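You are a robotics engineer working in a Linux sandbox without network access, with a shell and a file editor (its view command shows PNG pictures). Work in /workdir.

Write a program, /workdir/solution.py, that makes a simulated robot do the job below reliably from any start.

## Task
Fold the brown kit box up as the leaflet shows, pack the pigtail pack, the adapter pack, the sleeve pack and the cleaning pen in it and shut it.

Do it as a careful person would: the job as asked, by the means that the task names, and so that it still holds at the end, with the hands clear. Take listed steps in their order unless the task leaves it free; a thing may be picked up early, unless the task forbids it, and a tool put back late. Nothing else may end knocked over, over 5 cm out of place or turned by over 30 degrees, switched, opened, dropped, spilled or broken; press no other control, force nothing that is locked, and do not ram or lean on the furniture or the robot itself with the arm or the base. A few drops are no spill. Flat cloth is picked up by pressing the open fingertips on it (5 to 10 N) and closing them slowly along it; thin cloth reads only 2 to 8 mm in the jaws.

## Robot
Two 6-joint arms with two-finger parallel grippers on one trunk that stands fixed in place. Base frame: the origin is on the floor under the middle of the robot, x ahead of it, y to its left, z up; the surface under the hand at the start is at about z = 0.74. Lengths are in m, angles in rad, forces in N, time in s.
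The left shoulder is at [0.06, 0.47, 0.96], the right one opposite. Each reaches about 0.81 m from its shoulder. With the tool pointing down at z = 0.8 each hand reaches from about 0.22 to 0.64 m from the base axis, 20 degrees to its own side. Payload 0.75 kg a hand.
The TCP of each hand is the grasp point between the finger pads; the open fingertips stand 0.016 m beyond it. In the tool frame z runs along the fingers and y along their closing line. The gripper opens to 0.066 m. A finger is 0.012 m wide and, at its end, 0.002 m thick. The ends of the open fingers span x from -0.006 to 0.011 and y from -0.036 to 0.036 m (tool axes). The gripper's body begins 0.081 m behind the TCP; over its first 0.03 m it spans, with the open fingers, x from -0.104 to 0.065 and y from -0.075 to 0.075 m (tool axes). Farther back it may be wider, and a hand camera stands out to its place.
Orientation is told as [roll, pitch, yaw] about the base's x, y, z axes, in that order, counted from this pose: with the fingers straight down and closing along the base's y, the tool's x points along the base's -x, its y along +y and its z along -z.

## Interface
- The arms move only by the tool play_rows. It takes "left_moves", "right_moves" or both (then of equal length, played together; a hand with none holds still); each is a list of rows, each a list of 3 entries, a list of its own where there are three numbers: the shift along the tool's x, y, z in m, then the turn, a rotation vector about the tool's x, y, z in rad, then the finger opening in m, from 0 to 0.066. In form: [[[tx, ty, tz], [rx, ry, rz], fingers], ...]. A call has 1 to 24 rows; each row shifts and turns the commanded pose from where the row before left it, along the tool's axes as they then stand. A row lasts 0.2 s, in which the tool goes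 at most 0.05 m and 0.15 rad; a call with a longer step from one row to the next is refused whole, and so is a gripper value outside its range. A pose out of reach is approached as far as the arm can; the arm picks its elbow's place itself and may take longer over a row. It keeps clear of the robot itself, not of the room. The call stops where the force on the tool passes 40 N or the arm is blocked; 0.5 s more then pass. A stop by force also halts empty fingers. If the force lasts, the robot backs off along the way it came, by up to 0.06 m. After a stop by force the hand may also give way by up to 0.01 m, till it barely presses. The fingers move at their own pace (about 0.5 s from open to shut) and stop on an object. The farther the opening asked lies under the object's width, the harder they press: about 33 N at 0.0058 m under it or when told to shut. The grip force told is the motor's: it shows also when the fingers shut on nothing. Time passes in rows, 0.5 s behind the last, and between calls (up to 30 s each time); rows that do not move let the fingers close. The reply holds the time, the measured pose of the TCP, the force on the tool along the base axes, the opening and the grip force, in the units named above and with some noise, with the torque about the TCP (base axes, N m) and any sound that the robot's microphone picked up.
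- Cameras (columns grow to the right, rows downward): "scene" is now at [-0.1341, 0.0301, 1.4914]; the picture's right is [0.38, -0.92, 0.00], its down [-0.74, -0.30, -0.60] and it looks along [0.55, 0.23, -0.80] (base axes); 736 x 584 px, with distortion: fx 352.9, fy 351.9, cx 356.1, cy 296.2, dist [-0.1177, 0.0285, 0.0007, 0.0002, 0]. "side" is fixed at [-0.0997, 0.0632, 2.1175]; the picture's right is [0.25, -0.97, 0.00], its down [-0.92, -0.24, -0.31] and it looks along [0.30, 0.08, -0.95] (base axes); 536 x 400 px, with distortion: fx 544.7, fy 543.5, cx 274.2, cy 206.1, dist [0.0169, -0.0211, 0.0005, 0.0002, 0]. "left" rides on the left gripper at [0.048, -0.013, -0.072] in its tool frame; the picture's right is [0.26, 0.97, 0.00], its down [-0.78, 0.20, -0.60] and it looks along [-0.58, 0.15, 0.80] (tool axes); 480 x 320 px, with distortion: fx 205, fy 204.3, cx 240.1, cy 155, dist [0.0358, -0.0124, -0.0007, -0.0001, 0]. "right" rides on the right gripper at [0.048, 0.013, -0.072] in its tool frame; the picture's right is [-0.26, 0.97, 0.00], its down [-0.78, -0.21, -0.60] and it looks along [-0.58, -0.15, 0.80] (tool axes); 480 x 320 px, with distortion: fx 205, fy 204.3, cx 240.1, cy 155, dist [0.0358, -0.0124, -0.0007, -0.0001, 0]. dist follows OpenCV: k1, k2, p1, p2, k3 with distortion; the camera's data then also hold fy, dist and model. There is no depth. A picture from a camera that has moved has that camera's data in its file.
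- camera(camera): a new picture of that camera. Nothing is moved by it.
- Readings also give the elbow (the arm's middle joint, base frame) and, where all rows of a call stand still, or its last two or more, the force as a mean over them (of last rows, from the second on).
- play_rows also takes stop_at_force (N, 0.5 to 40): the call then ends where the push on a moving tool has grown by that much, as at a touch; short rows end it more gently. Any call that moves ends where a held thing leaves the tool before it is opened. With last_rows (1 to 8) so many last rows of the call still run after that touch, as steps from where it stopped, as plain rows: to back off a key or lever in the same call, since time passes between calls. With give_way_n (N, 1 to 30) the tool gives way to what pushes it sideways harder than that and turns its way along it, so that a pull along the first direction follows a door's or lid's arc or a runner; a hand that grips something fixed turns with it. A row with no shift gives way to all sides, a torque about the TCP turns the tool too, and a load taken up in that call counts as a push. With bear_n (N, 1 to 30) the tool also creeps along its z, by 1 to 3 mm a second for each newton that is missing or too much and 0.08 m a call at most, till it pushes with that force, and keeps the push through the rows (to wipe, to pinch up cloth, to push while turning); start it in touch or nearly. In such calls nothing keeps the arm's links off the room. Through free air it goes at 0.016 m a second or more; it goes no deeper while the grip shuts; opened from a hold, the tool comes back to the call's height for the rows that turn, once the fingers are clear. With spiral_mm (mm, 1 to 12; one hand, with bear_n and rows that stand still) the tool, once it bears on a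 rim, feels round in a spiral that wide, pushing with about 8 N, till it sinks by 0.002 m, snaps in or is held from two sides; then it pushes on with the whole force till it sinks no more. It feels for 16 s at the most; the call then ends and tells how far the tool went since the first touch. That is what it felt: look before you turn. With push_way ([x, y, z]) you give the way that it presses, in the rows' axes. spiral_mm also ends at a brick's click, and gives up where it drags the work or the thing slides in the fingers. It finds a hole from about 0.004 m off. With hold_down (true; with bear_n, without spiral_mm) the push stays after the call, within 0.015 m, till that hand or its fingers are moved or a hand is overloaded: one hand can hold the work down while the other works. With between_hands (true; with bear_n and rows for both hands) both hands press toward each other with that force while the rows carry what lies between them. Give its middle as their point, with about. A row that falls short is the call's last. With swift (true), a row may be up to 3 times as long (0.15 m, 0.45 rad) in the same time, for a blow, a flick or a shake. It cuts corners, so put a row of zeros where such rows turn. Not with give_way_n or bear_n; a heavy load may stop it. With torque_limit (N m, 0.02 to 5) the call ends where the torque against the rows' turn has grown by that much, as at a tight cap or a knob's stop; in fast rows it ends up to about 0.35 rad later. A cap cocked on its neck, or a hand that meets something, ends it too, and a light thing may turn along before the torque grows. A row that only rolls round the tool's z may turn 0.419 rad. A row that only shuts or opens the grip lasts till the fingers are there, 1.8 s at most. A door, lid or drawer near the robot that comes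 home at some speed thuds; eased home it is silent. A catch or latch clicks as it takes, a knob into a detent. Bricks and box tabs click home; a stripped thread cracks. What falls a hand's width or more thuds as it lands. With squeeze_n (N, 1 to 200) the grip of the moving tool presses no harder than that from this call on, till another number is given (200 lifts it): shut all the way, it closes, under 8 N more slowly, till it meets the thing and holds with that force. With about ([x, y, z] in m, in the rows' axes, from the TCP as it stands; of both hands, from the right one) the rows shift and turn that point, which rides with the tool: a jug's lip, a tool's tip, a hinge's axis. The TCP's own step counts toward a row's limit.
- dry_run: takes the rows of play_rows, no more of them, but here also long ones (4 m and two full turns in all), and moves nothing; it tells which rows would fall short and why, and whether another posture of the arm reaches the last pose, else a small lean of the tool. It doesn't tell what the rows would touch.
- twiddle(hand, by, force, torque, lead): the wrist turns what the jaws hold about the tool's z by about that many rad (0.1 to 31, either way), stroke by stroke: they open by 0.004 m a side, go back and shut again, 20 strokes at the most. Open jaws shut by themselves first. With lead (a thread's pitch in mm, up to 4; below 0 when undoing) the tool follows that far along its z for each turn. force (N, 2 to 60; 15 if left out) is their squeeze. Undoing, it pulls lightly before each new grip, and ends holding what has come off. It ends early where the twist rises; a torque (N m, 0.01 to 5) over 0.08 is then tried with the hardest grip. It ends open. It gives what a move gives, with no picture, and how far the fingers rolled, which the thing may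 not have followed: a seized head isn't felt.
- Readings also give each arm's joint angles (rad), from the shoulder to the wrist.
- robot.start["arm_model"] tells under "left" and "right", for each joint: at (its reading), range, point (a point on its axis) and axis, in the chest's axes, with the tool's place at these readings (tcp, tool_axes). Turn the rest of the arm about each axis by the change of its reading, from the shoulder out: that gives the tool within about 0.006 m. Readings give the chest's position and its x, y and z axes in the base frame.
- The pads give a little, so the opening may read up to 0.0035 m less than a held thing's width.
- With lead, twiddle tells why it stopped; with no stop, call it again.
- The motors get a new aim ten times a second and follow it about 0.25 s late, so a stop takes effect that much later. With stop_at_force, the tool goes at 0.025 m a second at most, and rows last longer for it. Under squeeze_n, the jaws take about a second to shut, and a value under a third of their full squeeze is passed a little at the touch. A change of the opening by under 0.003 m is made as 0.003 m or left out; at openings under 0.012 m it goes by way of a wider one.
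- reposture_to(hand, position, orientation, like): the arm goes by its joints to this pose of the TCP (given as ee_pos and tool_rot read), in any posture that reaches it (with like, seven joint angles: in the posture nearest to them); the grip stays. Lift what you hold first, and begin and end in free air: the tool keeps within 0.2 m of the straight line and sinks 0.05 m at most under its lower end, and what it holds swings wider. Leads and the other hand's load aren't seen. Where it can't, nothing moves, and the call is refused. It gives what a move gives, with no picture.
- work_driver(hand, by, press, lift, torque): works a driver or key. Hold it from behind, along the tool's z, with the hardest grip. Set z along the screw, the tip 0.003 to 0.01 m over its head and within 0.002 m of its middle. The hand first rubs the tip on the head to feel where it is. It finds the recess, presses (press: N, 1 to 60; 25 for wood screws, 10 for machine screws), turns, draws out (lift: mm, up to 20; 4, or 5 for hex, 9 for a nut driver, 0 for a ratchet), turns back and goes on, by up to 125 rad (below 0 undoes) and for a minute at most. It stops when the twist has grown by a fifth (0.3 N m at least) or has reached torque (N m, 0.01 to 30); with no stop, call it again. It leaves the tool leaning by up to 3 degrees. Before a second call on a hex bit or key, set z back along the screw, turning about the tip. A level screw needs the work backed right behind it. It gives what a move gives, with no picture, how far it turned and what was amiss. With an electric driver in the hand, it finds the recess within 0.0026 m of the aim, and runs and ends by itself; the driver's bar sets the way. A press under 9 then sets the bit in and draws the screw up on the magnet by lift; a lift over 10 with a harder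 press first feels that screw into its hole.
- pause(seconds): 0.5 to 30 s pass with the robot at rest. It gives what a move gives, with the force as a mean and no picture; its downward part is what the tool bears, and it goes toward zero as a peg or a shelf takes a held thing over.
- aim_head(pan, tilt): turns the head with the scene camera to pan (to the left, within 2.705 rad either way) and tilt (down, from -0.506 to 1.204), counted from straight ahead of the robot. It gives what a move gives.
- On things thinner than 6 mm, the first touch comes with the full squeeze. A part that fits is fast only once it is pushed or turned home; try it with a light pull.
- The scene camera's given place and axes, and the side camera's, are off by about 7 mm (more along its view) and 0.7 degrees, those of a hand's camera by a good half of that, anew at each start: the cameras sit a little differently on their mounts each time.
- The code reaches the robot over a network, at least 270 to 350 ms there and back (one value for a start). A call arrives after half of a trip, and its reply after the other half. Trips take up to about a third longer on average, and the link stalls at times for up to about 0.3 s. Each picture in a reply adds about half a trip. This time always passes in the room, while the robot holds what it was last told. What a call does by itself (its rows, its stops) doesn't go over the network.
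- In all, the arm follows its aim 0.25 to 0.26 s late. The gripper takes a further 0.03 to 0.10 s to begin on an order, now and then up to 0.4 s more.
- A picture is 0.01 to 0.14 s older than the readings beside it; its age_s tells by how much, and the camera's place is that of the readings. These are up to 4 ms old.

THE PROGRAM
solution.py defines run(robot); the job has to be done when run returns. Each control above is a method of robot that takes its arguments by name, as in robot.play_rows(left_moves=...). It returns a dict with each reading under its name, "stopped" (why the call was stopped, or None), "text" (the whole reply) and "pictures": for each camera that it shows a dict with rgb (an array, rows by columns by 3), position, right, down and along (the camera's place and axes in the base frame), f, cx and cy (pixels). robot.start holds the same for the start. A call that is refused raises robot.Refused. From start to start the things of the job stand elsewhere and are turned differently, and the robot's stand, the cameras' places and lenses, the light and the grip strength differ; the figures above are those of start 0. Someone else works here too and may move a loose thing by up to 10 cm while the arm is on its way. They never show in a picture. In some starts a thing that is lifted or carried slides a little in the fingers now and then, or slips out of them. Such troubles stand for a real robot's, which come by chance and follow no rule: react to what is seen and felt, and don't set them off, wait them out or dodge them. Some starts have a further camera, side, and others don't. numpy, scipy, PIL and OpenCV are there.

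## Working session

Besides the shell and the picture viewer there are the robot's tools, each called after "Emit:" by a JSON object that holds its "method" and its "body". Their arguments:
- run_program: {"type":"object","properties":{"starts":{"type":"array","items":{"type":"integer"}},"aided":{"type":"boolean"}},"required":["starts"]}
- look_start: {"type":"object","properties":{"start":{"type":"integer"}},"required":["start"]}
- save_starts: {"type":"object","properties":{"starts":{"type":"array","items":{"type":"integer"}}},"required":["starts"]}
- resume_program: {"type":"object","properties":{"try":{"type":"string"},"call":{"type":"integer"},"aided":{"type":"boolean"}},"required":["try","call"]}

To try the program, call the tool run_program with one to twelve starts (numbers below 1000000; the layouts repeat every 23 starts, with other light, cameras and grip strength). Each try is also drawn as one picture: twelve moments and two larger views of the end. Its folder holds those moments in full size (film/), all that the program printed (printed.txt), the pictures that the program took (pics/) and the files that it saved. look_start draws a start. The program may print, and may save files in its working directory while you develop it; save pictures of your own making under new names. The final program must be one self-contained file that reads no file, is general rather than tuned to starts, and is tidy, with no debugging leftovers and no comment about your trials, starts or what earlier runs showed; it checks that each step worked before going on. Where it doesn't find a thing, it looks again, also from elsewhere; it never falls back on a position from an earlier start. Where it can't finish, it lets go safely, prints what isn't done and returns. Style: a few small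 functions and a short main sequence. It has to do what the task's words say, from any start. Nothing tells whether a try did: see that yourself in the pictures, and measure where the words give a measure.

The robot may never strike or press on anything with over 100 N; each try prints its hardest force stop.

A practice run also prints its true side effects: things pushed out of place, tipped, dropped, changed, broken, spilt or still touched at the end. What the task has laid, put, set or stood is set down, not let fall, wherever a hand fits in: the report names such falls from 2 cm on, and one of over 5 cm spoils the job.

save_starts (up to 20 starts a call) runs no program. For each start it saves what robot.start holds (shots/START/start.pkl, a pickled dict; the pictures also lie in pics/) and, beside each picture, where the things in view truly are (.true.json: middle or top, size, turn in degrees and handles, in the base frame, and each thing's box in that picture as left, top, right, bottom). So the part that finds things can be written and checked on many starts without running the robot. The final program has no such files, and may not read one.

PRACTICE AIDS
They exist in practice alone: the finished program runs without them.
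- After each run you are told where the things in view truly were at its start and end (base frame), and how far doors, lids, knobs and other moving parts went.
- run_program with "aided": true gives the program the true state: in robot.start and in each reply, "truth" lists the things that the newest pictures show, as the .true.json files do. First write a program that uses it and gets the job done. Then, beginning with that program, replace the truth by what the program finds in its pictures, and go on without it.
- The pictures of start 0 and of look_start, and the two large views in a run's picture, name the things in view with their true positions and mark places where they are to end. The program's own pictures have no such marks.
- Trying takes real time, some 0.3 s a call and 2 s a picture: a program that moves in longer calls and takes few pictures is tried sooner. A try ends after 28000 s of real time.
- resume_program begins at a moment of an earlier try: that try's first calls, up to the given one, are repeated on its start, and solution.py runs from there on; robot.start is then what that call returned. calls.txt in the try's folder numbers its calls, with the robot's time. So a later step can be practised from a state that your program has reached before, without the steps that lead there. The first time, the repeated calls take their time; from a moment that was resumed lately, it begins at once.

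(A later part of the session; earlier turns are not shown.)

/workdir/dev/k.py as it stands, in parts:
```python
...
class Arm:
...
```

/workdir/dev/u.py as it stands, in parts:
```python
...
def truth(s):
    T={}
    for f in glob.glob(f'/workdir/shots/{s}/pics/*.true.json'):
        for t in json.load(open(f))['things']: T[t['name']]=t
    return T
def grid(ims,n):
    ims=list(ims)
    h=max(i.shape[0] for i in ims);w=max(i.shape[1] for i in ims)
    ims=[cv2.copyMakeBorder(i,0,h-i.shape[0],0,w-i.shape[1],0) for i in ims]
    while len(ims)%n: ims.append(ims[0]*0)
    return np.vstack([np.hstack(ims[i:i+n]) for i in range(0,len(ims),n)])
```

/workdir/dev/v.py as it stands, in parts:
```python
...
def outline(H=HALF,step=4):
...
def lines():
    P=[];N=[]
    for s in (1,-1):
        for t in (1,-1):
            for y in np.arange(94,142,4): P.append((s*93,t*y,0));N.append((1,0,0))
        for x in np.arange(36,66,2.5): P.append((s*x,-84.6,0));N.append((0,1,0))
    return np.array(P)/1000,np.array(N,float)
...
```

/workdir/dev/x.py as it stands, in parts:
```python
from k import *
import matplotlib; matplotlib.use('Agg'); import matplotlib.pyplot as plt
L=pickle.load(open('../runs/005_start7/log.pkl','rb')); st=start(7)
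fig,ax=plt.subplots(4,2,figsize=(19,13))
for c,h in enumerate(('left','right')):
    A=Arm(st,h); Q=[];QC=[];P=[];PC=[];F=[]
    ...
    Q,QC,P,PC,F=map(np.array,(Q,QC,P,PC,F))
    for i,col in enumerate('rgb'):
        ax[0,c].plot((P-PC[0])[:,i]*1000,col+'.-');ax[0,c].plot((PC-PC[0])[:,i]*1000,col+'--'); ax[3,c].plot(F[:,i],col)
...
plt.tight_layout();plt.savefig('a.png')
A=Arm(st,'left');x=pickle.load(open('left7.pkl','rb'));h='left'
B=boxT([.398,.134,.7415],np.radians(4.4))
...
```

View /workdir/dev/a.png

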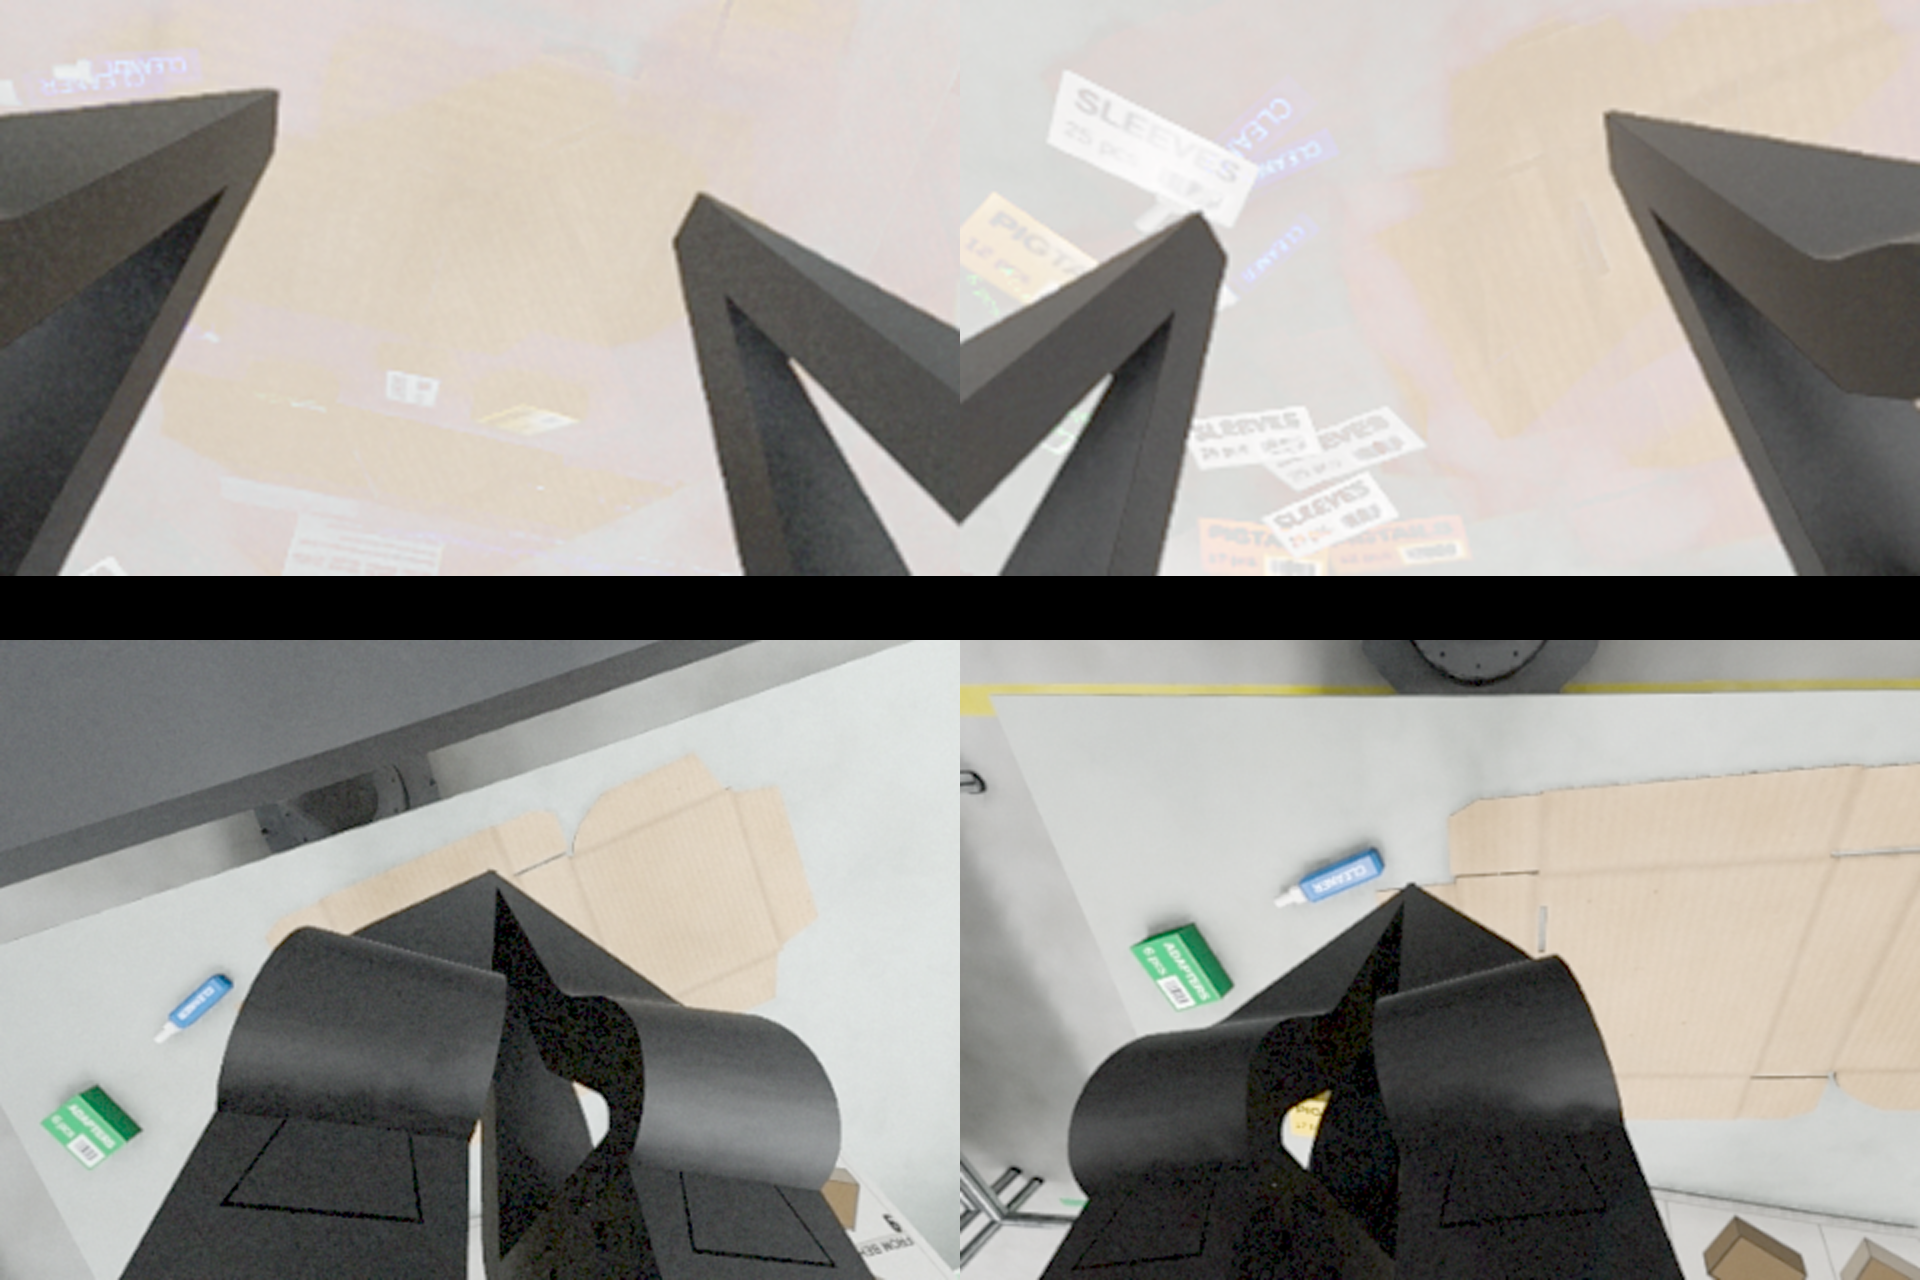

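```bash
cd /workdir/dev; cat >> u.py <<'E'
COL=[(0,0,220),(0,150,0),(220,0,0),(180,180,0),(180,0,180),(0,170,220),(0,0,0)]
def plot(Y,Y2=None,w=800,h=260,title=''):
    Y=np.array(Y,float).reshape(len(Y),-1); al=Y if Y2 is None else np.r_[Y,Y2]
    lo,hi=al.min(),al.max(); im=np.full((h,w,3),255,np.uint8)
    fy=lambda v:(h-10-(v-lo)/(hi-lo+1e-9)*(h-20))
    st=10**np.floor(np.log10((hi-lo)/2+1e-9)); st*=1 if (hi-lo)/st<8 else 2
    for v in np.arange(np.ceil(lo/st)*st,hi,st): cv2.line(im,(0,int(fy(v))),(w,int(fy(v))),(220,220,220)); cv2.putText(im,'%g'%round(v,3),(0,int(fy(v))),0,.4,(0,0,0))
    X=30+np.arange(len(Y))*(w-40)/len(Y)
    for Z,t in((Y,2),(Y2,1)):
        if Z is None: continue
        for i in range(Z.shape[1]): cv2.polylines(im,[np.c_[X,fy(Z[:,i])].astype(np.int32)],False,COL[i],t,cv2.LINE_AA)
    cv2.putText(im,title,(40,14),0,.5,(0,0,0)); return im
E
python3 - <<'E'
s=open('x.py').read()
a=s.index("import matplotlib");b=s.index("L=pickle")
s=s[:a]+"ims=[]\n"+s[b:]
s=s.replace("fig,ax=plt.subplots(4,2,figsize=(19,13))\n","")
a=s.index("    for i,col in enumerate('rgb')");b=s.index("A=Arm(st,'left')")
s=s[:a]+"    ims+=[plot((P-PC[0])*1000,(PC-PC[0])*1000,title=h+' pos'),plot((Q-QC[0])*1000,(QC-QC[0])*1000,title='q'),plot((QC-Q)*1000,title='cmd-q'),plot(F,title='F')]\ncv2.imwrite('a.png',grid([ims[i] for i in(0,4,1,5,2,6,3,7)],2))\n"+s[b:]
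open('x.py','w').write(s)
E
python3 x.py
```

```text
780 [301.6 199.1 785.8] [301.4 197.1 793. ] [0.4, -1.2, 3.2] (array([299.4, 193.1, 792.6]), array([0. , 0.1, 0.2])) None
776 [301.2 199.6 780.2] [301.2 197.7 787.5] [-0.9, 0.7, 2.7]  None
772 [301.3 199.5 776.1] [301.4 197.6 783.4] [0.2, 1.8, 2.6] (array([299.9, 192.4, 784.8]), array([-0.2,  0.6,  0.3])) None
768 [301.5 199.4 773. ] [301.7 197.6 780.3] [-1.2, 0.9, 3.3]  None
764 [301.6 199.4 768.9] [302.  197.6 776.3] [-0.5, 0.7, 3.1] (array([300.5, 191.8, 777.9]), array([-0.1,  0.7,  0.3])) None
760 [301.6 199.3 764.5] [302.1 197.5 771.9] [-1.3, 1.1, 3.5]  None
756 [301.1 199.2 760.8] [301.8 197.5 768.2] [-1.8, 1.8, 3.8] (array([299.9, 191.8, 769.1]), array([-0.1,  0.6,  0.3])) None
752 [301.3 199.  758.2] [302.1 197.3 765.7] [-2.7, 3.8, 11.6]  None
748 [301.5 199.  758.2] [302.3 197.3 765.7] [-6.6, 8.2, 24.1] (array([300. , 191.7, 766.1]), array([-0. ,  0.5,  0.2])) None
744 [301.8 199.  758.4] [302.6 197.3 765.9] [-8.1, 10.4, 37.3]  None
740 [301.6 198.6 758.4] [302.4 196.9 765.9] [-0.4, 1.3, 2.3] (array([299.9, 192.1, 766.6]), array([-0. ,  0.5,  0.1])) stopped in row 1 (left hand): the force on the tool passed its limit at 46 N (the readings are from after the stop); the commanded pose is now the measured one
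736 [301.7 198.6 758.5] [302.5 196.9 766. ] [-2.1, 3.3, 8.5]  None
732 [301.9 198.6 758.4] [302.7 196.9 765.9] [-6.4, 7.2, 21.6] (array([299.9, 192. , 766.7]), array([-0. ,  0.5,  0.1])) None
728 [302.3 198.5 758.4] [303.2 196.9 765.9] [-7.5, 9.8, 34.4]  None
724 [302.3 198.  758.4] [303.2 196.4 765.9] [-1.8, 2.4, 1.0] (array([300.4, 191.6, 766.8]), array([-0.1,  0.6,  0. ])) stopped in row 1 (left hand): the force on the tool passed its limit at 42 N (the readings are from after the stop); the commanded pose is now the measured one
720 [302.4 198.  758.4] [303.3 196.4 765.9] [-1.9, 4.3, 8.7]  None
716 [302.6 198.  758.4] [303.5 196.4 765.9] [-5.0, 5.8, 19.2] (array([300.3, 191.7, 766.5]), array([-0.1,  0.5, -0. ])) None
720 [302.8 197.8 758.3] [303.6 196.1 765.8] [-2.4, 2.5, 13.6]  None
724 [302.6 197.8 758.4] [303.4 196.1 765.9] [0.4, -0.7, 2.5] (array([300.4, 191.7, 766.6]), array([-0. ,  0.5, -0.1])) None
728 [300.9 199.4 758.3] [301.6 197.6 765.7] [3.4, -2.8, -6.1]  None
732 [300.8 199.7 760.7] [301.4 197.8 768.1] [2.1, -2.8, -5.3] (array([298.9, 193.4, 769. ]), array([-0.1,  0.5, -0. ])) None
736 [300.5 200.  764.5] [300.9 198.1 771.9] [1.0, -2.3, -6.0]  None
740 [301.4 199.5 769. ] [301.7 197.6 776.4] [3.6, -3.2, -5.2] (array([299.2, 193.1, 777.8]), array([-0.2,  0.7,  0.1])) None
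744 [301.1 199.8 772.9] [301.3 197.9 780.2] [2.3, -3.8, -5.4]  None
748 [301.  199.9 777.1] [301.  197.9 784.4] [2.6, -3.2, -4.6] (array([298.8, 193.5, 786.1]), array([-0.2,  0.6,  0. ])) None
752 [300.7 200.5 780.2] [300.5 198.5 787.4] [1.3, -2.3, -6.6]  None
756 [300.4 200.9 783.6] [300.1 198.9 790.8] [1.3, -1.7, -5.3] (array([297.3, 196. , 790.4]), array([-0. ,  0.1, -0.1])) None
760 [300.  200.9 787.5] [299.5 198.8 794.6] [1.9, -2.1, -5.0]  None
764 [299.9 201.  791.5] [299.3 198.8 798.6] [1.2, -1.1, -4.8] (array([297.2, 195.5, 799. ]), array([0.1, 0.2, 0. ])) None
768 [299.4 201.8 795. ] [298.6 199.5 802. ] [1.0, -2.0, -5.4]  None
772 [298.8 201.8 799.6] [297.8 199.5 806.6] [0.1, -0.6, -5.1] (array([295.4, 200.5, 806.9]), array([-0.5,  0.2, -1.1])) None
776 [298.8 202.  803. ] [297.7 199.7 810. ] [0.8, 0.3, -4.3]  None
780 [298.7 202.2 806.7] [297.4 199.8 813.6] [1.2, 0.2, -6.0] (array([295.1, 199.9, 814.9]), array([-0.2,  0.3, -0.8])) None
784 [298.8 202.2 811.2] [297.4 199.8 818.1] [-0.2, -0.3, -6.2]  None
[[-0.9921 -0.1227 -0.0256  0.2974]
 [-0.1212  0.9911 -0.0549  0.1998]
 [ 0.0321 -0.0514 -0.9982  0.8181]
 [ 0.      0.      0.      1.    ]]
```

View /workdir/dev/a.png

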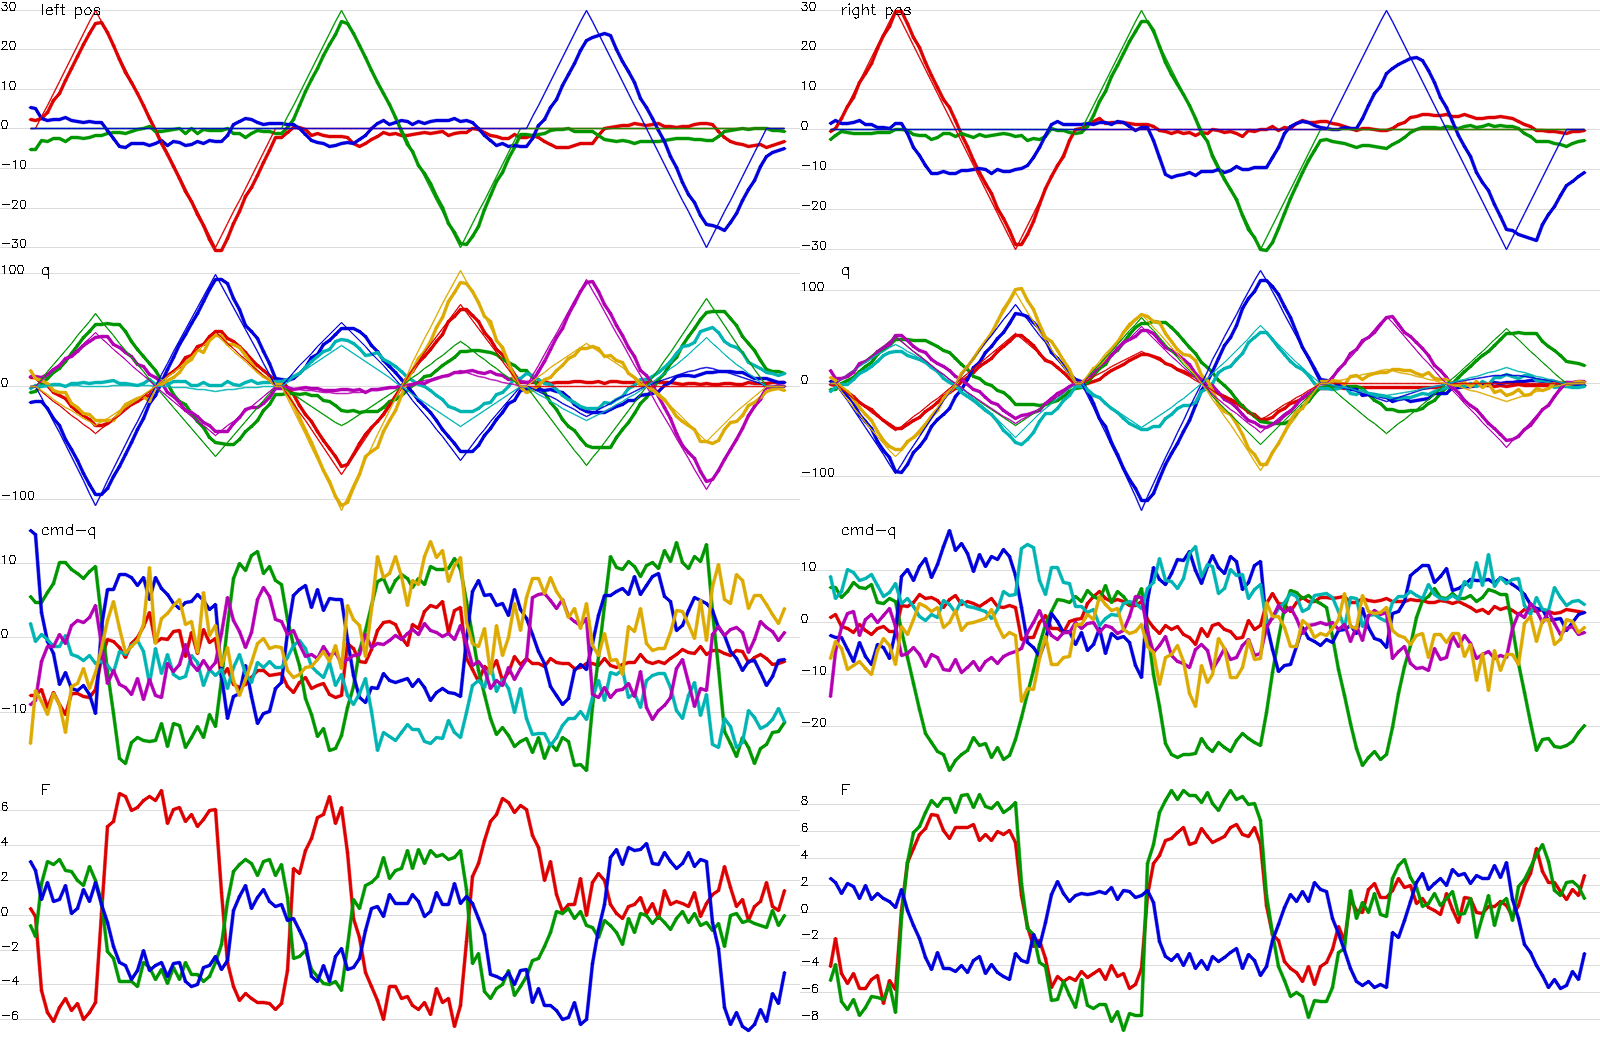

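```bash
cd /workdir; mkdir -p src; cat > src/10_geom.py <<'E'
import cv2
import numpy as np
from scipy.ndimage import map_coordinates
from scipy.optimize import least_squares
from scipy.spatial.transform import Rotation

TABLE = 0.74
CARD = 0.003
OPEN = 0.066
TIP = 0.017  # from the TCP to the fingertips
X, Y, Z = np.eye(3)


class Failed(Exception):
    """A step that did not work."""


# ---------------------------------------------------------------- geometry

def turn(vector):
    return cv2.Rodrigues(np.asarray(vector, float))[0]


def turn_of(rotation):
    return Rotation.from_matrix(rotation).as_rotvec()


def frame(rotation=np.eye(3), position=(0, 0, 0)):
    pose = np.eye(4)
    pose[:3, :3], pose[:3, 3] = rotation, position
    return pose


def nudge(six):
    """The pose of a rotation vector and a shift."""
    return frame(turn(six[:3]), six[3:])


def between(a, b):
    """Rotation vector and shift from pose a to pose b, in the axes of a."""
    step = np.linalg.solve(a, b)
    return np.r_[turn_of(step[:3, :3]), step[:3, 3]]


def hinge(axis, point, angle):
    rotation = turn(np.asarray(axis) * angle)
    return frame(rotation, point - rotation @ point)


def on_table(x, y, yaw):
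    return frame(turn(Z * yaw), (x, y, TABLE))


def place(pose, points):
    return np.asarray(points) @ pose[:3, :3].T + pose[:3, 3]


def unit(v):
    return v / (np.linalg.norm(v, axis=-1, keepdims=True) + 1e-12)


def heading(degrees):
    return np.array([np.cos(np.radians(degrees)), np.sin(np.radians(degrees)), 0])


def tool(spin=0, lean=0, toward=0):
    """Fingers down, spun about the vertical, then leant so that they point toward a bearing (degrees)."""
    leaning = turn(np.cross(heading(toward), Z) * np.radians(lean))
    return leaning @ turn(Z * np.radians(spin)) @ np.diag([-1.0, 1, -1])


def tip_at(point, rotation, side=0.0):
    """The tool pose that puts the fingertips (or a point aside of them along tool y) at a point."""
    return frame(rotation, np.asarray(point) - rotation @ (0, side, TIP))
E
cat > src/20_arm.py <<'E'


# ---------------------------------------------------------------- arms

JOINTS = [0, 1, 3, 4, 5, 6]
SLACK = np.array([2.5, 12, 7, 3, 3, 3]) * 1e-3  # how far each joint trails its command


class Arm:
    """One arm's kinematics, with the errors of its readings and what it was last told."""

    def __init__(self, name, reading):
        model = reading["arm_model"][name]
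        chest = np.array(reading["chest position"])
        self.name = name
        self.axes = unit(np.array(model["axis"])[JOINTS])
        self.points = np.array(model["point"])[JOINTS] + chest
        self.rest = np.array(model["at"])[JOINTS]
        self.limits = np.array(model["range"])[JOINTS]
        self.home = frame(turn(turn_of(np.transpose(model["tool_axes"]))), model["tcp"] + chest)
        self.offset = np.zeros(6)
        self.grip = reading[name + "_grip_width"]
        self.read(reading)
        self.mount = np.linalg.solve(self.read_pose, camera_pose(reading["pictures"][name]))
        self.restart()

    def chain(self, q):
        """The tool's pose, the joints' axes and a point on each."""
        pose, axes, points = np.eye(4), [], []
        for axis, point, angle in zip(self.axes, self.points, q - self.rest):
            axes.append(pose[:3, :3] @ axis)
            points.append(place(pose, point))
            pose = pose @ hinge(axis, point, angle)
        return pose @ self.home, np.array(axes), np.array(points)

    def solve(self, pose, q):
        """The joint angles near q for a tool pose, or None."""
        for _ in range(40):
            now, axes, points = self.chain(q)
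            miss = np.r_[turn_of(pose[:3, :3] @ now[:3, :3].T), pose[:3, 3] - now[:3, 3]]
            if np.abs(miss).max() < 2e-5:
                return q
            jac = np.c_[axes, np.cross(axes, now[:3, 3] - points)].T
            step = np.linalg.solve(jac.T @ jac + 1e-6 * np.eye(6), jac.T @ miss)
            q = q + step * min(1, 0.4 / np.abs(step).max())
        return None

    def read(self, reading):
        rotation = Rotation.from_euler("xyz", reading[self.name + "_tool_rot"]).as_matrix()
        self.read_pose = frame(rotation @ tool(), reading[self.name + "_ee_pos"])
        self.q = np.array(reading[self.name + "_joint angles"])[JOINTS]
        finer = self.solve(self.read_pose, self.q)
        if finer is not None and np.abs(finer - self.q).max() < 0.02:
            self.q = finer
        self.force = np.array(reading[self.name + "_force"])
        self.width = reading[self.name + "_grip_width"]

    def restart(self):
        """The commanded pose is the measured one: at the start and after a stop."""
        self.command, self.aim = self.chain(self.q)[0], self.q
        self.slack, self.trim = np.zeros(6), np.zeros(6)

    @property
    def pose(self):
        """Where the tool truly is."""
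        return self.chain(self.q + self.offset)[0]

    @property
    def goal(self):
        """Where the tool is meant to be."""
        return self.chain(self.aim + self.offset)[0]

    def plan(self, poses):
        """The joint readings that go with true tool poses, one after the other."""
        q, path = self.aim + self.offset, []
        for pose in poses:
            q = self.solve(pose, q)
            if q is None or np.any(np.abs(q - self.offset - self.limits.mean(1)) > np.ptp(self.limits, axis=1) / 2 - 0.04):
                raise Failed(f"the {self.name} hand does not reach {pose[:3, 3].round(3)}")
            path.append(q - self.offset)
        return path

    def row(self, q):
        """The row that takes the joints to q, led by their slack."""
        self.slack = np.clip(self.slack + (q - self.aim) / 0.003, -1, 1)
        command = self.chain(q + self.slack * SLACK + self.trim)[0]
        step = between(self.command, command)
        step *= min(1, 0.049 / (np.linalg.norm(step[3:]) + 1e-9), 0.149 / (np.linalg.norm(step[:3]) + 1e-9))
        self.command, self.aim = self.command @ nudge(step), q
        return [step[3:].tolist(), step[:3].tolist(), float(self.grip)]


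def glide(start, poses, step):
    """Poses at most a step apart on straight lines through the given ones."""
    path = []
    for end in poses:
        turning, shift = turn_of(start[:3, :3].T @ end[:3, :3]), end[:3, 3] - start[:3, 3]
        count = int(max(np.linalg.norm(shift) / step, np.linalg.norm(turning) / min(0.12, 8 * step))) + 1
        path += [frame(start[:3, :3] @ turn(turning * k / count), start[:3, 3] + shift * k / count)
                 for k in range(1, count + 1)]
        start = end
    return path


class Rig:
    """The robot: its two arms, its cameras and what is known of the box."""

    def __init__(self, robot):
        self.robot = robot
        self.left, self.right = self.arms = [Arm(name, robot.start) for name in ("left", "right")]
        self.head_error = np.eye(4)
        self.box = None
        self.heard = ""

    def note(self, reply):
        self.reply = reply
        self.heard += reply["text"]
        for arm in self.arms:
            arm.read(reply)
        return reply

    def move(self, paths, step=0.035, wait=0, **options):
        """Take each arm through its poses. Tells whether the way was gone without a stop."""
        plans = {arm: arm.plan(glide(arm.goal, poses, step)) or [arm.aim] for arm, poses in paths.items()}
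        count = max(map(len, plans.values())) + wait
        for first in range(0, count, 24):
            rows = {arm.name + "_moves": [arm.row(plan[min(k, len(plan) - 1)]) for k in range(first, min(first + 24, count))]
                    for arm, plan in plans.items()}
            reply = self.note(self.robot.play_rows(**rows, **options))
            if reply["stopped"] or "out of reach" in reply["text"]:
                for arm in plans:
                    arm.restart()
                return False
        return True

    def settle(self, *arms, within=0.001):
        """In free air: trim the commands until the tools are where they are meant to be."""
        for _ in range(3):
            if all(np.linalg.norm(arm.pose[:3, 3] - arm.goal[:3, 3]) < within for arm in arms):
                return
            for arm in arms:
                arm.trim = np.clip(arm.trim + arm.aim - arm.q, -0.04, 0.04)
            self.move({arm: [] for arm in arms})

    def go(self, arm, *poses, grip=None, step=0.035, wait=0):
        """Move one arm through free air."""
        arm.grip = arm.grip if grip is None else grip
        if not self.move({arm: poses}, step, wait):
            raise Failed(f"the {arm.name} hand was stopped on its way: {self.reply['stopped']}")

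    def look(self, arm=None):
        """A picture from a hand, or from the head."""
        name = arm.name if arm else "scene"
        picture = self.robot.camera(camera=name)["pictures"][name]
        if arm:
            self.note(self.robot.pause(seconds=0.5)) if False else None
            return View(picture, arm.pose @ arm.mount, arm)
        return View(picture, camera_pose(picture) @ self.head_error)
E
cat > src/30_view.py <<'E'


# ---------------------------------------------------------------- pictures

def camera_pose(picture):
    axes = np.transpose([picture["right"], picture["down"], picture["along"]])
    return frame(turn(turn_of(axes)), picture["position"])


def sample(image, pixels, outside=0.0):
    return map_coordinates(image, [pixels[..., 1], pixels[..., 0]], order=1, cval=outside)


class View:
    """A picture, its camera's pose, how brown each pixel is and where the black robot hides the view."""

    def __init__(self, picture, pose, arm=None):
        self.rgb, self.pose, self.arm = picture["rgb"], pose, arm
        self.q = arm.q if arm else None
        self.focus = np.array([picture["f"], picture["fy"]])
        self.centre = np.array([picture["cx"], picture["cy"]])
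        self.dist = np.array(picture["dist"], float)
        self.colour = cv2.GaussianBlur(self.rgb.astype(np.float32), (0, 0), 0.7)
        red, _, blue = self.colour.transpose(2, 0, 1)
        self.brown = (red - blue) / (red + blue + 12)
        self.red = np.ascontiguousarray(red)
        light = self.colour.max(2)
        dark = ((light < 0.4 * np.percentile(light, 85)) & (self.brown < 0.2) | (light < 22)).astype(np.uint8)
        dark = cv2.morphologyEx(dark, cv2.MORPH_OPEN, np.ones((5, 5), np.uint8))
        self.hidden = cv2.dilate(dark, np.ones((5, 5), np.uint8)).astype(np.float32)

    def project(self, points, pose=None):
        pose = self.pose if pose is None else pose
        local = (points - pose[:3, 3]) @ pose[:3, :3]
        flat = local[..., :2] / np.maximum(local[..., 2:], 1e-3)
        r2 = np.minimum((flat ** 2).sum(-1, keepdims=True), 3)
        tangential = 2 * flat * (flat @ self.dist[[3, 2]])[..., None] + r2 * self.dist[[3, 2]]
        return (flat * (1 + self.dist[0] * r2 + self.dist[1] * r2 ** 2) + tangential) * self.focus + self.centre


def peak(response, offsets, least):
    """For each row of responses: whether it has a clear peak, and at which offset."""
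    k = np.clip(response.argmax(1), 1, len(offsets) - 2)
    before, top, after = (response[np.arange(len(k)), k + i] for i in (-1, 0, 1))
    finer = np.clip((before - after) / np.minimum(2 * (before - 2 * top + after), -1e-6), -1, 1)
    clear = (top > least) & (np.minimum(before, after) > 0) & (top >= np.maximum(before, after))
    return clear, offsets[k] + finer * (offsets[1] - offsets[0])
E
cat > src/40_blank.py <<'E'


# ---------------------------------------------------------------- the flat blank

# Half of the blank's outline in mm: x across the box, y from the front wall to the lid, from the floor's middle.
OUTLINE = np.array([(0, -201.5), (34, -201.5), (34, -204.3), (68, -204.3), (68, -201.5), (87, -201.5), (89, -147),
                    (133, -147), (143, -127), (143, -88), (144.7, -88), (144.7, 88), (143, 88), (143, 127),
                    (133, 147), (93, 147), (88.5, 150), (98, 154), (108, 162), (118, 175), (130.5, 200),
                    (130.5, 295), (88, 308), (84, 316), (72, 362.5), (0, 362.5)]) / 1000
OUTLINE = np.vstack([OUTLINE, OUTLINE[-2:0:-1] * (-1, 1)])
FINGER_CORNERS = np.array([(0.006, -0.0335, TIP), (0.006, 0.0335, TIP)])


def along_outline(corners, gap=0.004):
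    """Points on a polygon's sides, and the sides' outward normals."""
    points, normals = [], []
    for a, b in zip(corners, np.roll(corners, -1, 0)):
        way = unit(b - a)
        for s in np.arange(0.003, np.linalg.norm(b - a) - 0.0025, gap):
            points.append((*(a + s * way), 0))
            normals.append((way[1], -way[0], 0))
    return np.array(points), np.array(normals)


RIM, RIM_OUT = along_outline(OUTLINE)
CUTS = np.array([(s * 0.093, t * y, CARD, 1, 0, 0) for s in (1, -1) for t in (1, -1) for y in np.arange(0.094, 0.142, 0.004)]
                + [(s * x, -0.0846, CARD, 0, 1, 0) for s in (1, -1) for x in np.arange(0.036, 0.066, 0.0025)])


def cross_lines(view, pose, points, normals):
    """Where edge points show, the unit normals of the edges there, and the pixels in a mm across them."""
    pixels = view.project(points, pose)
    way = unit(view.project(points + np.cross(Z, normals) / 1000, pose) - pixels)
    across = way[:, ::-1] * (1, -1)
    scale = ((view.project(points + normals / 1000, pose) - pixels) * across).sum(1)
    return pixels, across * np.sign(scale)[:, None], np.abs(scale)


def match_rim(view, pose, reach):
    """Points of the blank's rim, where they truly show, and their normals; pose is the camera's over the blank."""
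    points = RIM + Z * 0.0025
    pixels, across, _ = cross_lines(view, pose, points, RIM_OUT)
    offsets = np.arange(-reach, reach + 0.1, 0.5)
    line, side = pixels[:, None] + offsets[:, None] * across[:, None], 1.5 * across[:, None]
    step = sample(view.brown, line - side) - sample(view.brown, line + side)
    step[sample(view.hidden, line - side, 1) + sample(view.hidden, line + side, 1) > 0] = 0
    clear, offset = peak(step, offsets, 0.06)
    return np.c_[points, pixels + offset[:, None] * across, across][clear]


def match_cuts(view, pose, reach):
    """The same for the slits and slots, which show as dark lines."""
    pixels, across, scale = cross_lines(view, pose, CUTS[:, :3], CUTS[:, 3:])
    offsets = np.arange(-reach, reach + 0.1, 0.5)
    line = pixels[:, None] + offsets[:, None] * across[:, None]
    near, far = ((width[:, None] * across)[:, None] for width in (1.2 * scale, 2 * scale + 2))
    middle = sum(sample(view.red, line + k * near) for k in (-1, 0, 1)) / 3
    dip = 1 - middle / (np.minimum(sample(view.red, line - far), sample(view.red, line + far)) + 1)
    dip[sample(view.hidden, line - far, 1) + sample(view.hidden, line + far, 1) > 0] = 0
    clear, offset = peak(dip, offsets, 0.1)
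    return np.c_[CUTS[:, :3], pixels + offset[:, None] * across, across][clear]


def misses(view, pose, matches):
    return ((view.project(matches[:, :3], pose) - matches[:, 3:5]) * matches[:, 5:]).sum(1)


def rim_score(view, pose):
    inner, outer = (view.project(RIM[::3] + k * RIM_OUT[::3], pose) for k in (-0.007, 0.007))
    seen = sample(view.hidden, inner, 1) + sample(view.hidden, outer, 1) == 0
    return (np.clip(sample(view.brown, inner) - sample(view.brown, outer), -0.15, 0.15) * seen).sum()


def fit_camera(view, pose, reaches):
    """The camera's pose over the flat blank, how well each part of it is known, and the number of points that fit."""
    first = pose
    for reach in reaches:
        matches = np.vstack([match_rim(view, pose, reach), match_cuts(view, pose, reach)])
        done = between(first, pose)
        fit = least_squares(lambda x: np.r_[misses(view, pose @ nudge(x), matches), 20 * (x + done)], np.zeros(6),
                            loss="soft_l1" if reach > 5 else "cauchy", f_scale=max(reach / 6, 0.5))
        pose = pose @ nudge(fit.x)
    return pose, fit.jac.T @ fit.jac, int((np.abs(fit.fun[:-6]) < 1).sum())


def table_grid(cell):
    """Points on the table, x down the rows and y along the columns."""
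    x, y = np.meshgrid(np.arange(-0.1, 0.8, cell), np.arange(-0.6, 0.8, cell), indexing="ij")
    return np.stack([x, y, np.full_like(x, TABLE)], -1)


def find_blank(view):
    """Search the table for the blank's outline."""
    cell, size = 0.004, 100
    grid = table_grid(cell)
    pixels = view.project(grid)
    seen = sample(view.hidden, pixels, 1) == 0
    brown = sample(view.brown, pixels)
    brown = np.where(seen, np.clip((brown - np.median(brown[seen])) / 0.12, 0, 1) - 0.5, 0).astype(np.float32)
    best = (-np.inf, None)
    for yaw in np.radians(np.arange(-70, 71, 2)):
        shape = np.zeros((2 * size + 1,) * 2, np.float32)
        corners = OUTLINE @ turn(Z * yaw)[:2, :2].T / cell + size
        cv2.fillPoly(shape, [corners[:, ::-1].round().astype(np.int32)], 1)
        score = cv2.filter2D(brown, -1, 2 * shape - cv2.dilate(shape, np.ones((9, 9))), borderType=cv2.BORDER_CONSTANT)
        at = np.unravel_index(score.argmax(), score.shape)
        best = max(best, (score[at], on_table(*grid[at][:2], yaw)), key=lambda found: found[0])
    return best[1] if best[0] > 800 else None


def finger_corners(views):
    """The pixels of the open fingertips' corners: the fingers are what is dark in all of a hand's pictures."""
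    light = np.max([view.rgb.mean(2) for view in views], 0).astype(np.float32)
    light = cv2.resize(light, None, fx=4, fy=4, interpolation=cv2.INTER_CUBIC)
    found = []
    for corner in FINGER_CORNERS:
        origin = (4 * views[0].project(corner, views[0].arm.mount)).astype(int) - 130
        window = light[origin[1]:origin[1] + 260, origin[0]:origin[0] + 260]
        low, high = np.percentile(window, [2, 60])
        dark = cv2.morphologyEx((window < 0.6 * low + 0.4 * high).astype(np.uint8), cv2.MORPH_OPEN, np.ones((3, 3)))
        pixels = (np.argwhere(dark)[:, ::-1] + origin + 0.5) / 4 - 0.5
        found.append(pixels[np.argmax(pixels @ (-0.6 * np.sign(corner[1]), -0.8))])
    return np.array(found)


def calibrate(rig, head, views):
    """Fit the joints' offsets, the cameras' mounts and the blank's place to pictures of the blank."""
    tips = {arm: finger_corners([v for v in views if v.arm is arm]) for arm in rig.arms}
    first = {arm: next(v for v in views if v.arm is arm) for arm in rig.arms}
    spread = np.r_[[1] * 3, [0.012] * 3, 0.005, 0.005, 0.01, np.tile(np.r_[[0.05] * 6, [0.006] * 3, 0.002, 0.002, 0.005], 2)]

    def unpack(x):
        parts = {arm: (p[:6], arm.mount @ nudge(p[6:])) for arm, p in zip(rig.arms, x[9:].reshape(2, 12))}
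        return rig.box @ frame(turn(Z * x[2]), (x[0], x[1], 0)), nudge(x[3:9]), parts

    def cameras(x):
        box, head_error, parts = unpack(x)
        poses = [head.pose @ head_error] + [v.arm.chain(v.q + parts[v.arm][0])[0] @ parts[v.arm][1] for v in views]
        return [np.linalg.solve(box, pose) for pose in poses]

    def residuals(x):
        parts = unpack(x)[2]
        return np.concatenate([weight @ between(pose, camera) for (pose, weight), camera in zip(fits, cameras(x))]
                              + [2 * (first[a].project(FINGER_CORNERS, parts[a][1]) - tips[a]).ravel() for a in rig.arms]
                              + [x / spread])

    x = np.zeros(len(spread))
    turns = [nudge(np.radians([a, b, c, 0, 0, 0])) for a in np.arange(-9, 9.1, 1.5) for b in np.arange(-9, 9.1, 1.5) for c in range(-8, 9, 4)]
    for attempt in range(3):
        fits, counts = [], []
        for view, pose in zip([head] + views, cameras(x)):
            if attempt == 0 and view.arm:
                pose = max((pose @ t for t in turns), key=lambda p: rim_score(view, p))
            pose, information, count = fit_camera(view, pose, (12, 8, 5, 3, 2) if attempt < 2 else (5, 3, 2))
            play = np.repeat([0.005, 0.0015] if view.arm else [0.0005, 0.0005], 3)
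            fits.append((pose, np.linalg.inv(np.linalg.cholesky(np.linalg.inv(information) + np.diag(play ** 2)))))
            counts.append(count)
        fit = least_squares(residuals, x, x_scale=np.minimum(spread, 0.02), loss="cauchy" if attempt else "soft_l1", f_scale=2.5, max_nfev=25)
        x = fit.x
        debug("calibration", counts, "rms", np.sqrt(np.mean(fit.fun ** 2)).round(2), np.abs(fit.fun).max().round(1))
    rig.box, rig.head_error, parts = unpack(x)
    for arm, (offset, mount) in parts.items():
        arm.offset, arm.mount = offset, mount
    debug(x[3:9].round(4), x[9:].reshape(2, 12).round(4))
    return min(np.median([n for n, v in zip(counts[1:], views) if v.arm is arm]) for arm in rig.arms) > 80
E
cat > src/50_survey.py <<'E'


# ---------------------------------------------------------------- survey

def parked(arm):
    side = 1 if arm.name == "left" else -1
    return frame(tool(-30 * side), (0.26, 0.36 * side, 1.08))


def park(rig):
    for arm in rig.arms:
        arm.grip = OPEN
    rig.move({arm: [parked(arm)] for arm in rig.arms})


def looking_at(arm, target, rotation, distance):
    """The tool pose from which the hand's camera sees a point between the fingertips' ends and the picture's top."""
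    sight = rotation @ arm.mount[:3, :3] @ unit(np.array([0, -0.2, 1]))
    return frame(rotation, np.asarray(target) - distance * sight - rotation @ arm.mount[:3, 3])


def survey(rig):
    """Find the blank and calibrate both arms on it."""
    park(rig)
    rig.note(rig.robot.aim_head(pan=0.1, tilt=0.95))
    head = rig.look()
    rig.box = find_blank(head)
    if rig.box is None:
        raise Failed("the blank was not found")
    debug("blank", rig.box[:3, 3], np.degrees(turn_of(rig.box[:3, :3])[2]))
    views = []
    x, y = rig.box[:2, 3]
    x = np.clip(x, 0.3, 0.38)
    y_right = min(y, 0.15)
    spots = {rig.left: [(x - 0.06, y + 0.1, 0.93, 0, 10, 180), (x - 0.09, y - 0.04, 0.86, 0, 0, 0), (x, y + 0.04, 0.85, -80, 0, 0),
                        (x + 0.02, y - 0.06, 0.84, -100, 20, 180), (x, y - 0.03, 0.88, 20, 25, -90), (x + 0.02, y - 0.08, 0.86, 80, 20, -60)],
             rig.right: [(x - 0.06, y_right - 0.12, 0.93, 20, 10, 120), (x - 0.08, y_right - 0.09, 0.86, 0, 15, 70), (x, y_right - 0.2, 0.86, 80, 5, 90),
                         (x, y_right - 0.14, 0.83, 100, 25, 70), (x + 0.02, y_right - 0.05, 0.87, 40, 25, 120), (x + 0.02, y_right - 0.03, 0.86, -70, 30, 70)]}
    for arm in rig.arms:
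        for *position, spin, lean, toward in spots[arm]:
            rig.go(arm, frame(tool(spin, lean, toward), position), wait=1)
            views.append(rig.look(arm))
        rig.go(arm, frame(tool(), parked(arm)[:3, 3] * (1, 0.7, 0.95)), parked(arm))
    keep("survey", (head, views, rig.box, rig.arms))
    if not calibrate(rig, head, views):
        raise Failed("the arms could not be calibrated")
    debug("blank", rig.box[:3, 3], np.degrees(turn_of(rig.box[:3, :3])[2]))
E
cat > src/05_debug.py <<'E'
import pickle, os, time
import numpy as np
np.set_printoptions(suppress=True, linewidth=220, precision=4)
def debug(*a): print(*a, flush=True)
def plain(o):
    if isinstance(o, (list, tuple)): return [plain(i) for i in o]
    if isinstance(o, dict): return {k: plain(v) for k, v in o.items()}
    if type(o).__name__ == 'View': return dict(view=1, rgb=o.rgb, pose=o.pose, arm=o.arm.name if o.arm else None, q=o.q, f=o.focus[0], fy=o.focus[1], cx=o.centre[0], cy=o.centre[1], dist=o.dist)
    if type(o).__name__ == 'Arm': return dict(o.__dict__)
    return o
def keep(name, o): pickle.dump(plain(o), open(name + '.pkl', 'wb'))
SHORT = {'left side':'Ls','right side':'Rs','left front ear':'LFe','right front ear':'RFe','left back ear':'LBe','right back ear':'RBe','front wall':'FW','wall top':'WT','inner wall':'IW','back wall':'BW','lid':'Lid','left lid wing':'Lw','right lid wing':'Rw','lid flap':'Fl'}
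def truth_line(truth):
    out = []
    for t in truth or []:
        n = t['name'].replace('brown kit box', '').strip()
        if n == '': out.insert(0, 'box %s yaw %s tilt %s |' % (t['centre'], t['yaw'], t['tilt']))
        elif n in SHORT and abs(t['now']) > 0.6: out.append('%s=%.0f' % (SHORT[n], t['now']))
    return ' '.join(out)
def tell(rig, tag='', arm=None, cam='scene'):
    s = ''
    if cam:
        r = rig.robot.camera(camera=cam); s = truth_line(r.get('truth'))
    if arm:
        inv = np.linalg.inv(rig.box)
        s += '  tip %s goal %s F %s w %.1f' % ((place(inv @ arm.pose, (0, 0, TIP)) * 1000).round(1), (place(inv @ arm.goal, (0, 0, TIP)) * 1000).round(1), (inv[:3, :3] @ arm.force).round(0), arm.width * 1000)
    snd = [l for l in rig.reply['text'].split('\n') if 'sound' in l or 'heard' in l or 'reach' in l]
    debug('%5.0f' % rig.reply['time_s'], tag, s, (rig.reply['stopped'] or '')[:90], *snd)
def save_rig(rig, name='rig'):
    pickle.dump(dict(arms=[dict(a.__dict__) for a in rig.arms], rest={k: v for k, v in rig.__dict__.items() if k not in ('robot', 'arms', 'left', 'right')}), open(name + '.pkl', 'wb'))
    debug('saved', name, 'at time', rig.reply['time_s'])
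def load_rig(robot, blob):
    import base64, zlib
    d = pickle.loads(zlib.decompress(base64.b64decode(blob)))
    rig = Rig.__new__(Rig); rig.robot = robot; rig.__dict__.update(d['rest'])
    rig.arms = [Arm.__new__(Arm) for _ in range(2)]
    for a, s in zip(rig.arms, d['arms']): a.__dict__.update(s)
    rig.left, rig.right = rig.arms
    return rig
E
cat > mk.py <<'E'
#!/usr/bin/env python3
"""mk.py experiment.py [rig.pkl]: build solution.py from src/ and an experiment"""
import sys,glob,base64,zlib,pickle
s=''.join(open(f).read() for f in sorted(glob.glob('/workdir/src/[0-8]*.py')))
if len(sys.argv)>2:
    d=pickle.load(open(sys.argv[2],'rb')); d['rest']['heard']=''; d['rest']['reply']['pictures']={}
    s+='\nBLOB=%r\n'%base64.b64encode(zlib.compress(pickle.dumps(d))).decode()
open('/workdir/dev/core.py','w').write(s)
s+=open(sys.argv[1]).read()
open('/workdir/solution.py','w').write(s); compile(s,'s','exec')
E
chmod +x mk.py
cat > dev/e4.py <<'E'
def run(robot):
    rig=Rig(robot); t=time.process_time()
    survey(rig); debug('cpu',time.process_time()-t)
    tell(rig,'done'); save_rig(rig)
    for arm,p,R in ((rig.left,(0,0.05),tool(0)),(rig.left,(0,0.0),tool(-90,30,-90)),(rig.left,(-.05,0.0),tool(0,30,-90)),(rig.right,(0,-.12),tool(0,30,90)),(rig.right,(0,-.15),tool(90,10,90)),(rig.right,(0.05,-.05),tool(90,40,60))):
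        P=place(rig.box,(*p,0.003))
        rig.go(arm,tip_at(P+Z*.1,R),tip_at(P+Z*.015,R),grip=0); tell(rig,'above',arm,None); rig.settle(arm); tell(rig,'settled',arm,None)
        rig.move({arm:[tip_at(P-Z*.012,R)]},step=.002,stop_at_force=8); tell(rig,'touch',arm,None)
        rig.go(arm,tip_at(P+Z*.1,R))
        if p==(-.05,0.0): rig.go(arm,parked(arm))
    debug(rig.reply['text'])
E
./mk.py dev/e4.py; cd dev; cat > x.py <<'E'
from u import *
from core import *
for s in range(23):
    st=start(s); p=st['pictures']['scene']; v=View(p,camera_pose(p)); b=find_blank(v); t=truth(s)['brown kit box']
    print(s,None if b is None else ((b[:2,3]-t['centre'][:2]).round(3),round(np.degrees(turn_of(b[:3,:3])[2])-t['yaw'])))
E
time python3 x.py
```

```text
0 (array([0.006, 0.02 ]), -1)
1 (array([0.009, 0.002]), 1)
2 (array([-0.004, -0.016]), 1)
3 (array([0.025, 0.   ]), -1)
4 (array([0.056, 0.003]), -38)
5 (array([ 0.009, -0.006]), 2)
6 (array([ 0.042, -0.019]), -11)
7 (array([0.014, 0.01 ]), 2)
8 (array([0.013, 0.005]), -2)
9 (array([ 0.003, -0.014]), -2)
10 (array([ 0.013, -0.006]), 0)
11 (array([-0.001, -0.007]), -1)
12 (array([-0.007,  0.004]), 1)
13 (array([ 0.023, -0.008]), -2)
14 (array([0.009, 0.002]), -2)
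15 (array([-0.006, -0.008]), -1)
16 (array([ 0.029, -0.017]), -9)
17 (array([-0.002,  0.003]), -1)
18 (array([0.006, 0.   ]), 0)
19 (array([0.008, 0.008]), -1)
20 (array([ 0.034, -0.016]), -7)
21 (array([0.001, 0.   ]), -2)
22 (array([0.014, 0.001]), 2)
real	0m8.577s
user	0m8.496s
sys	0m0.136s
```

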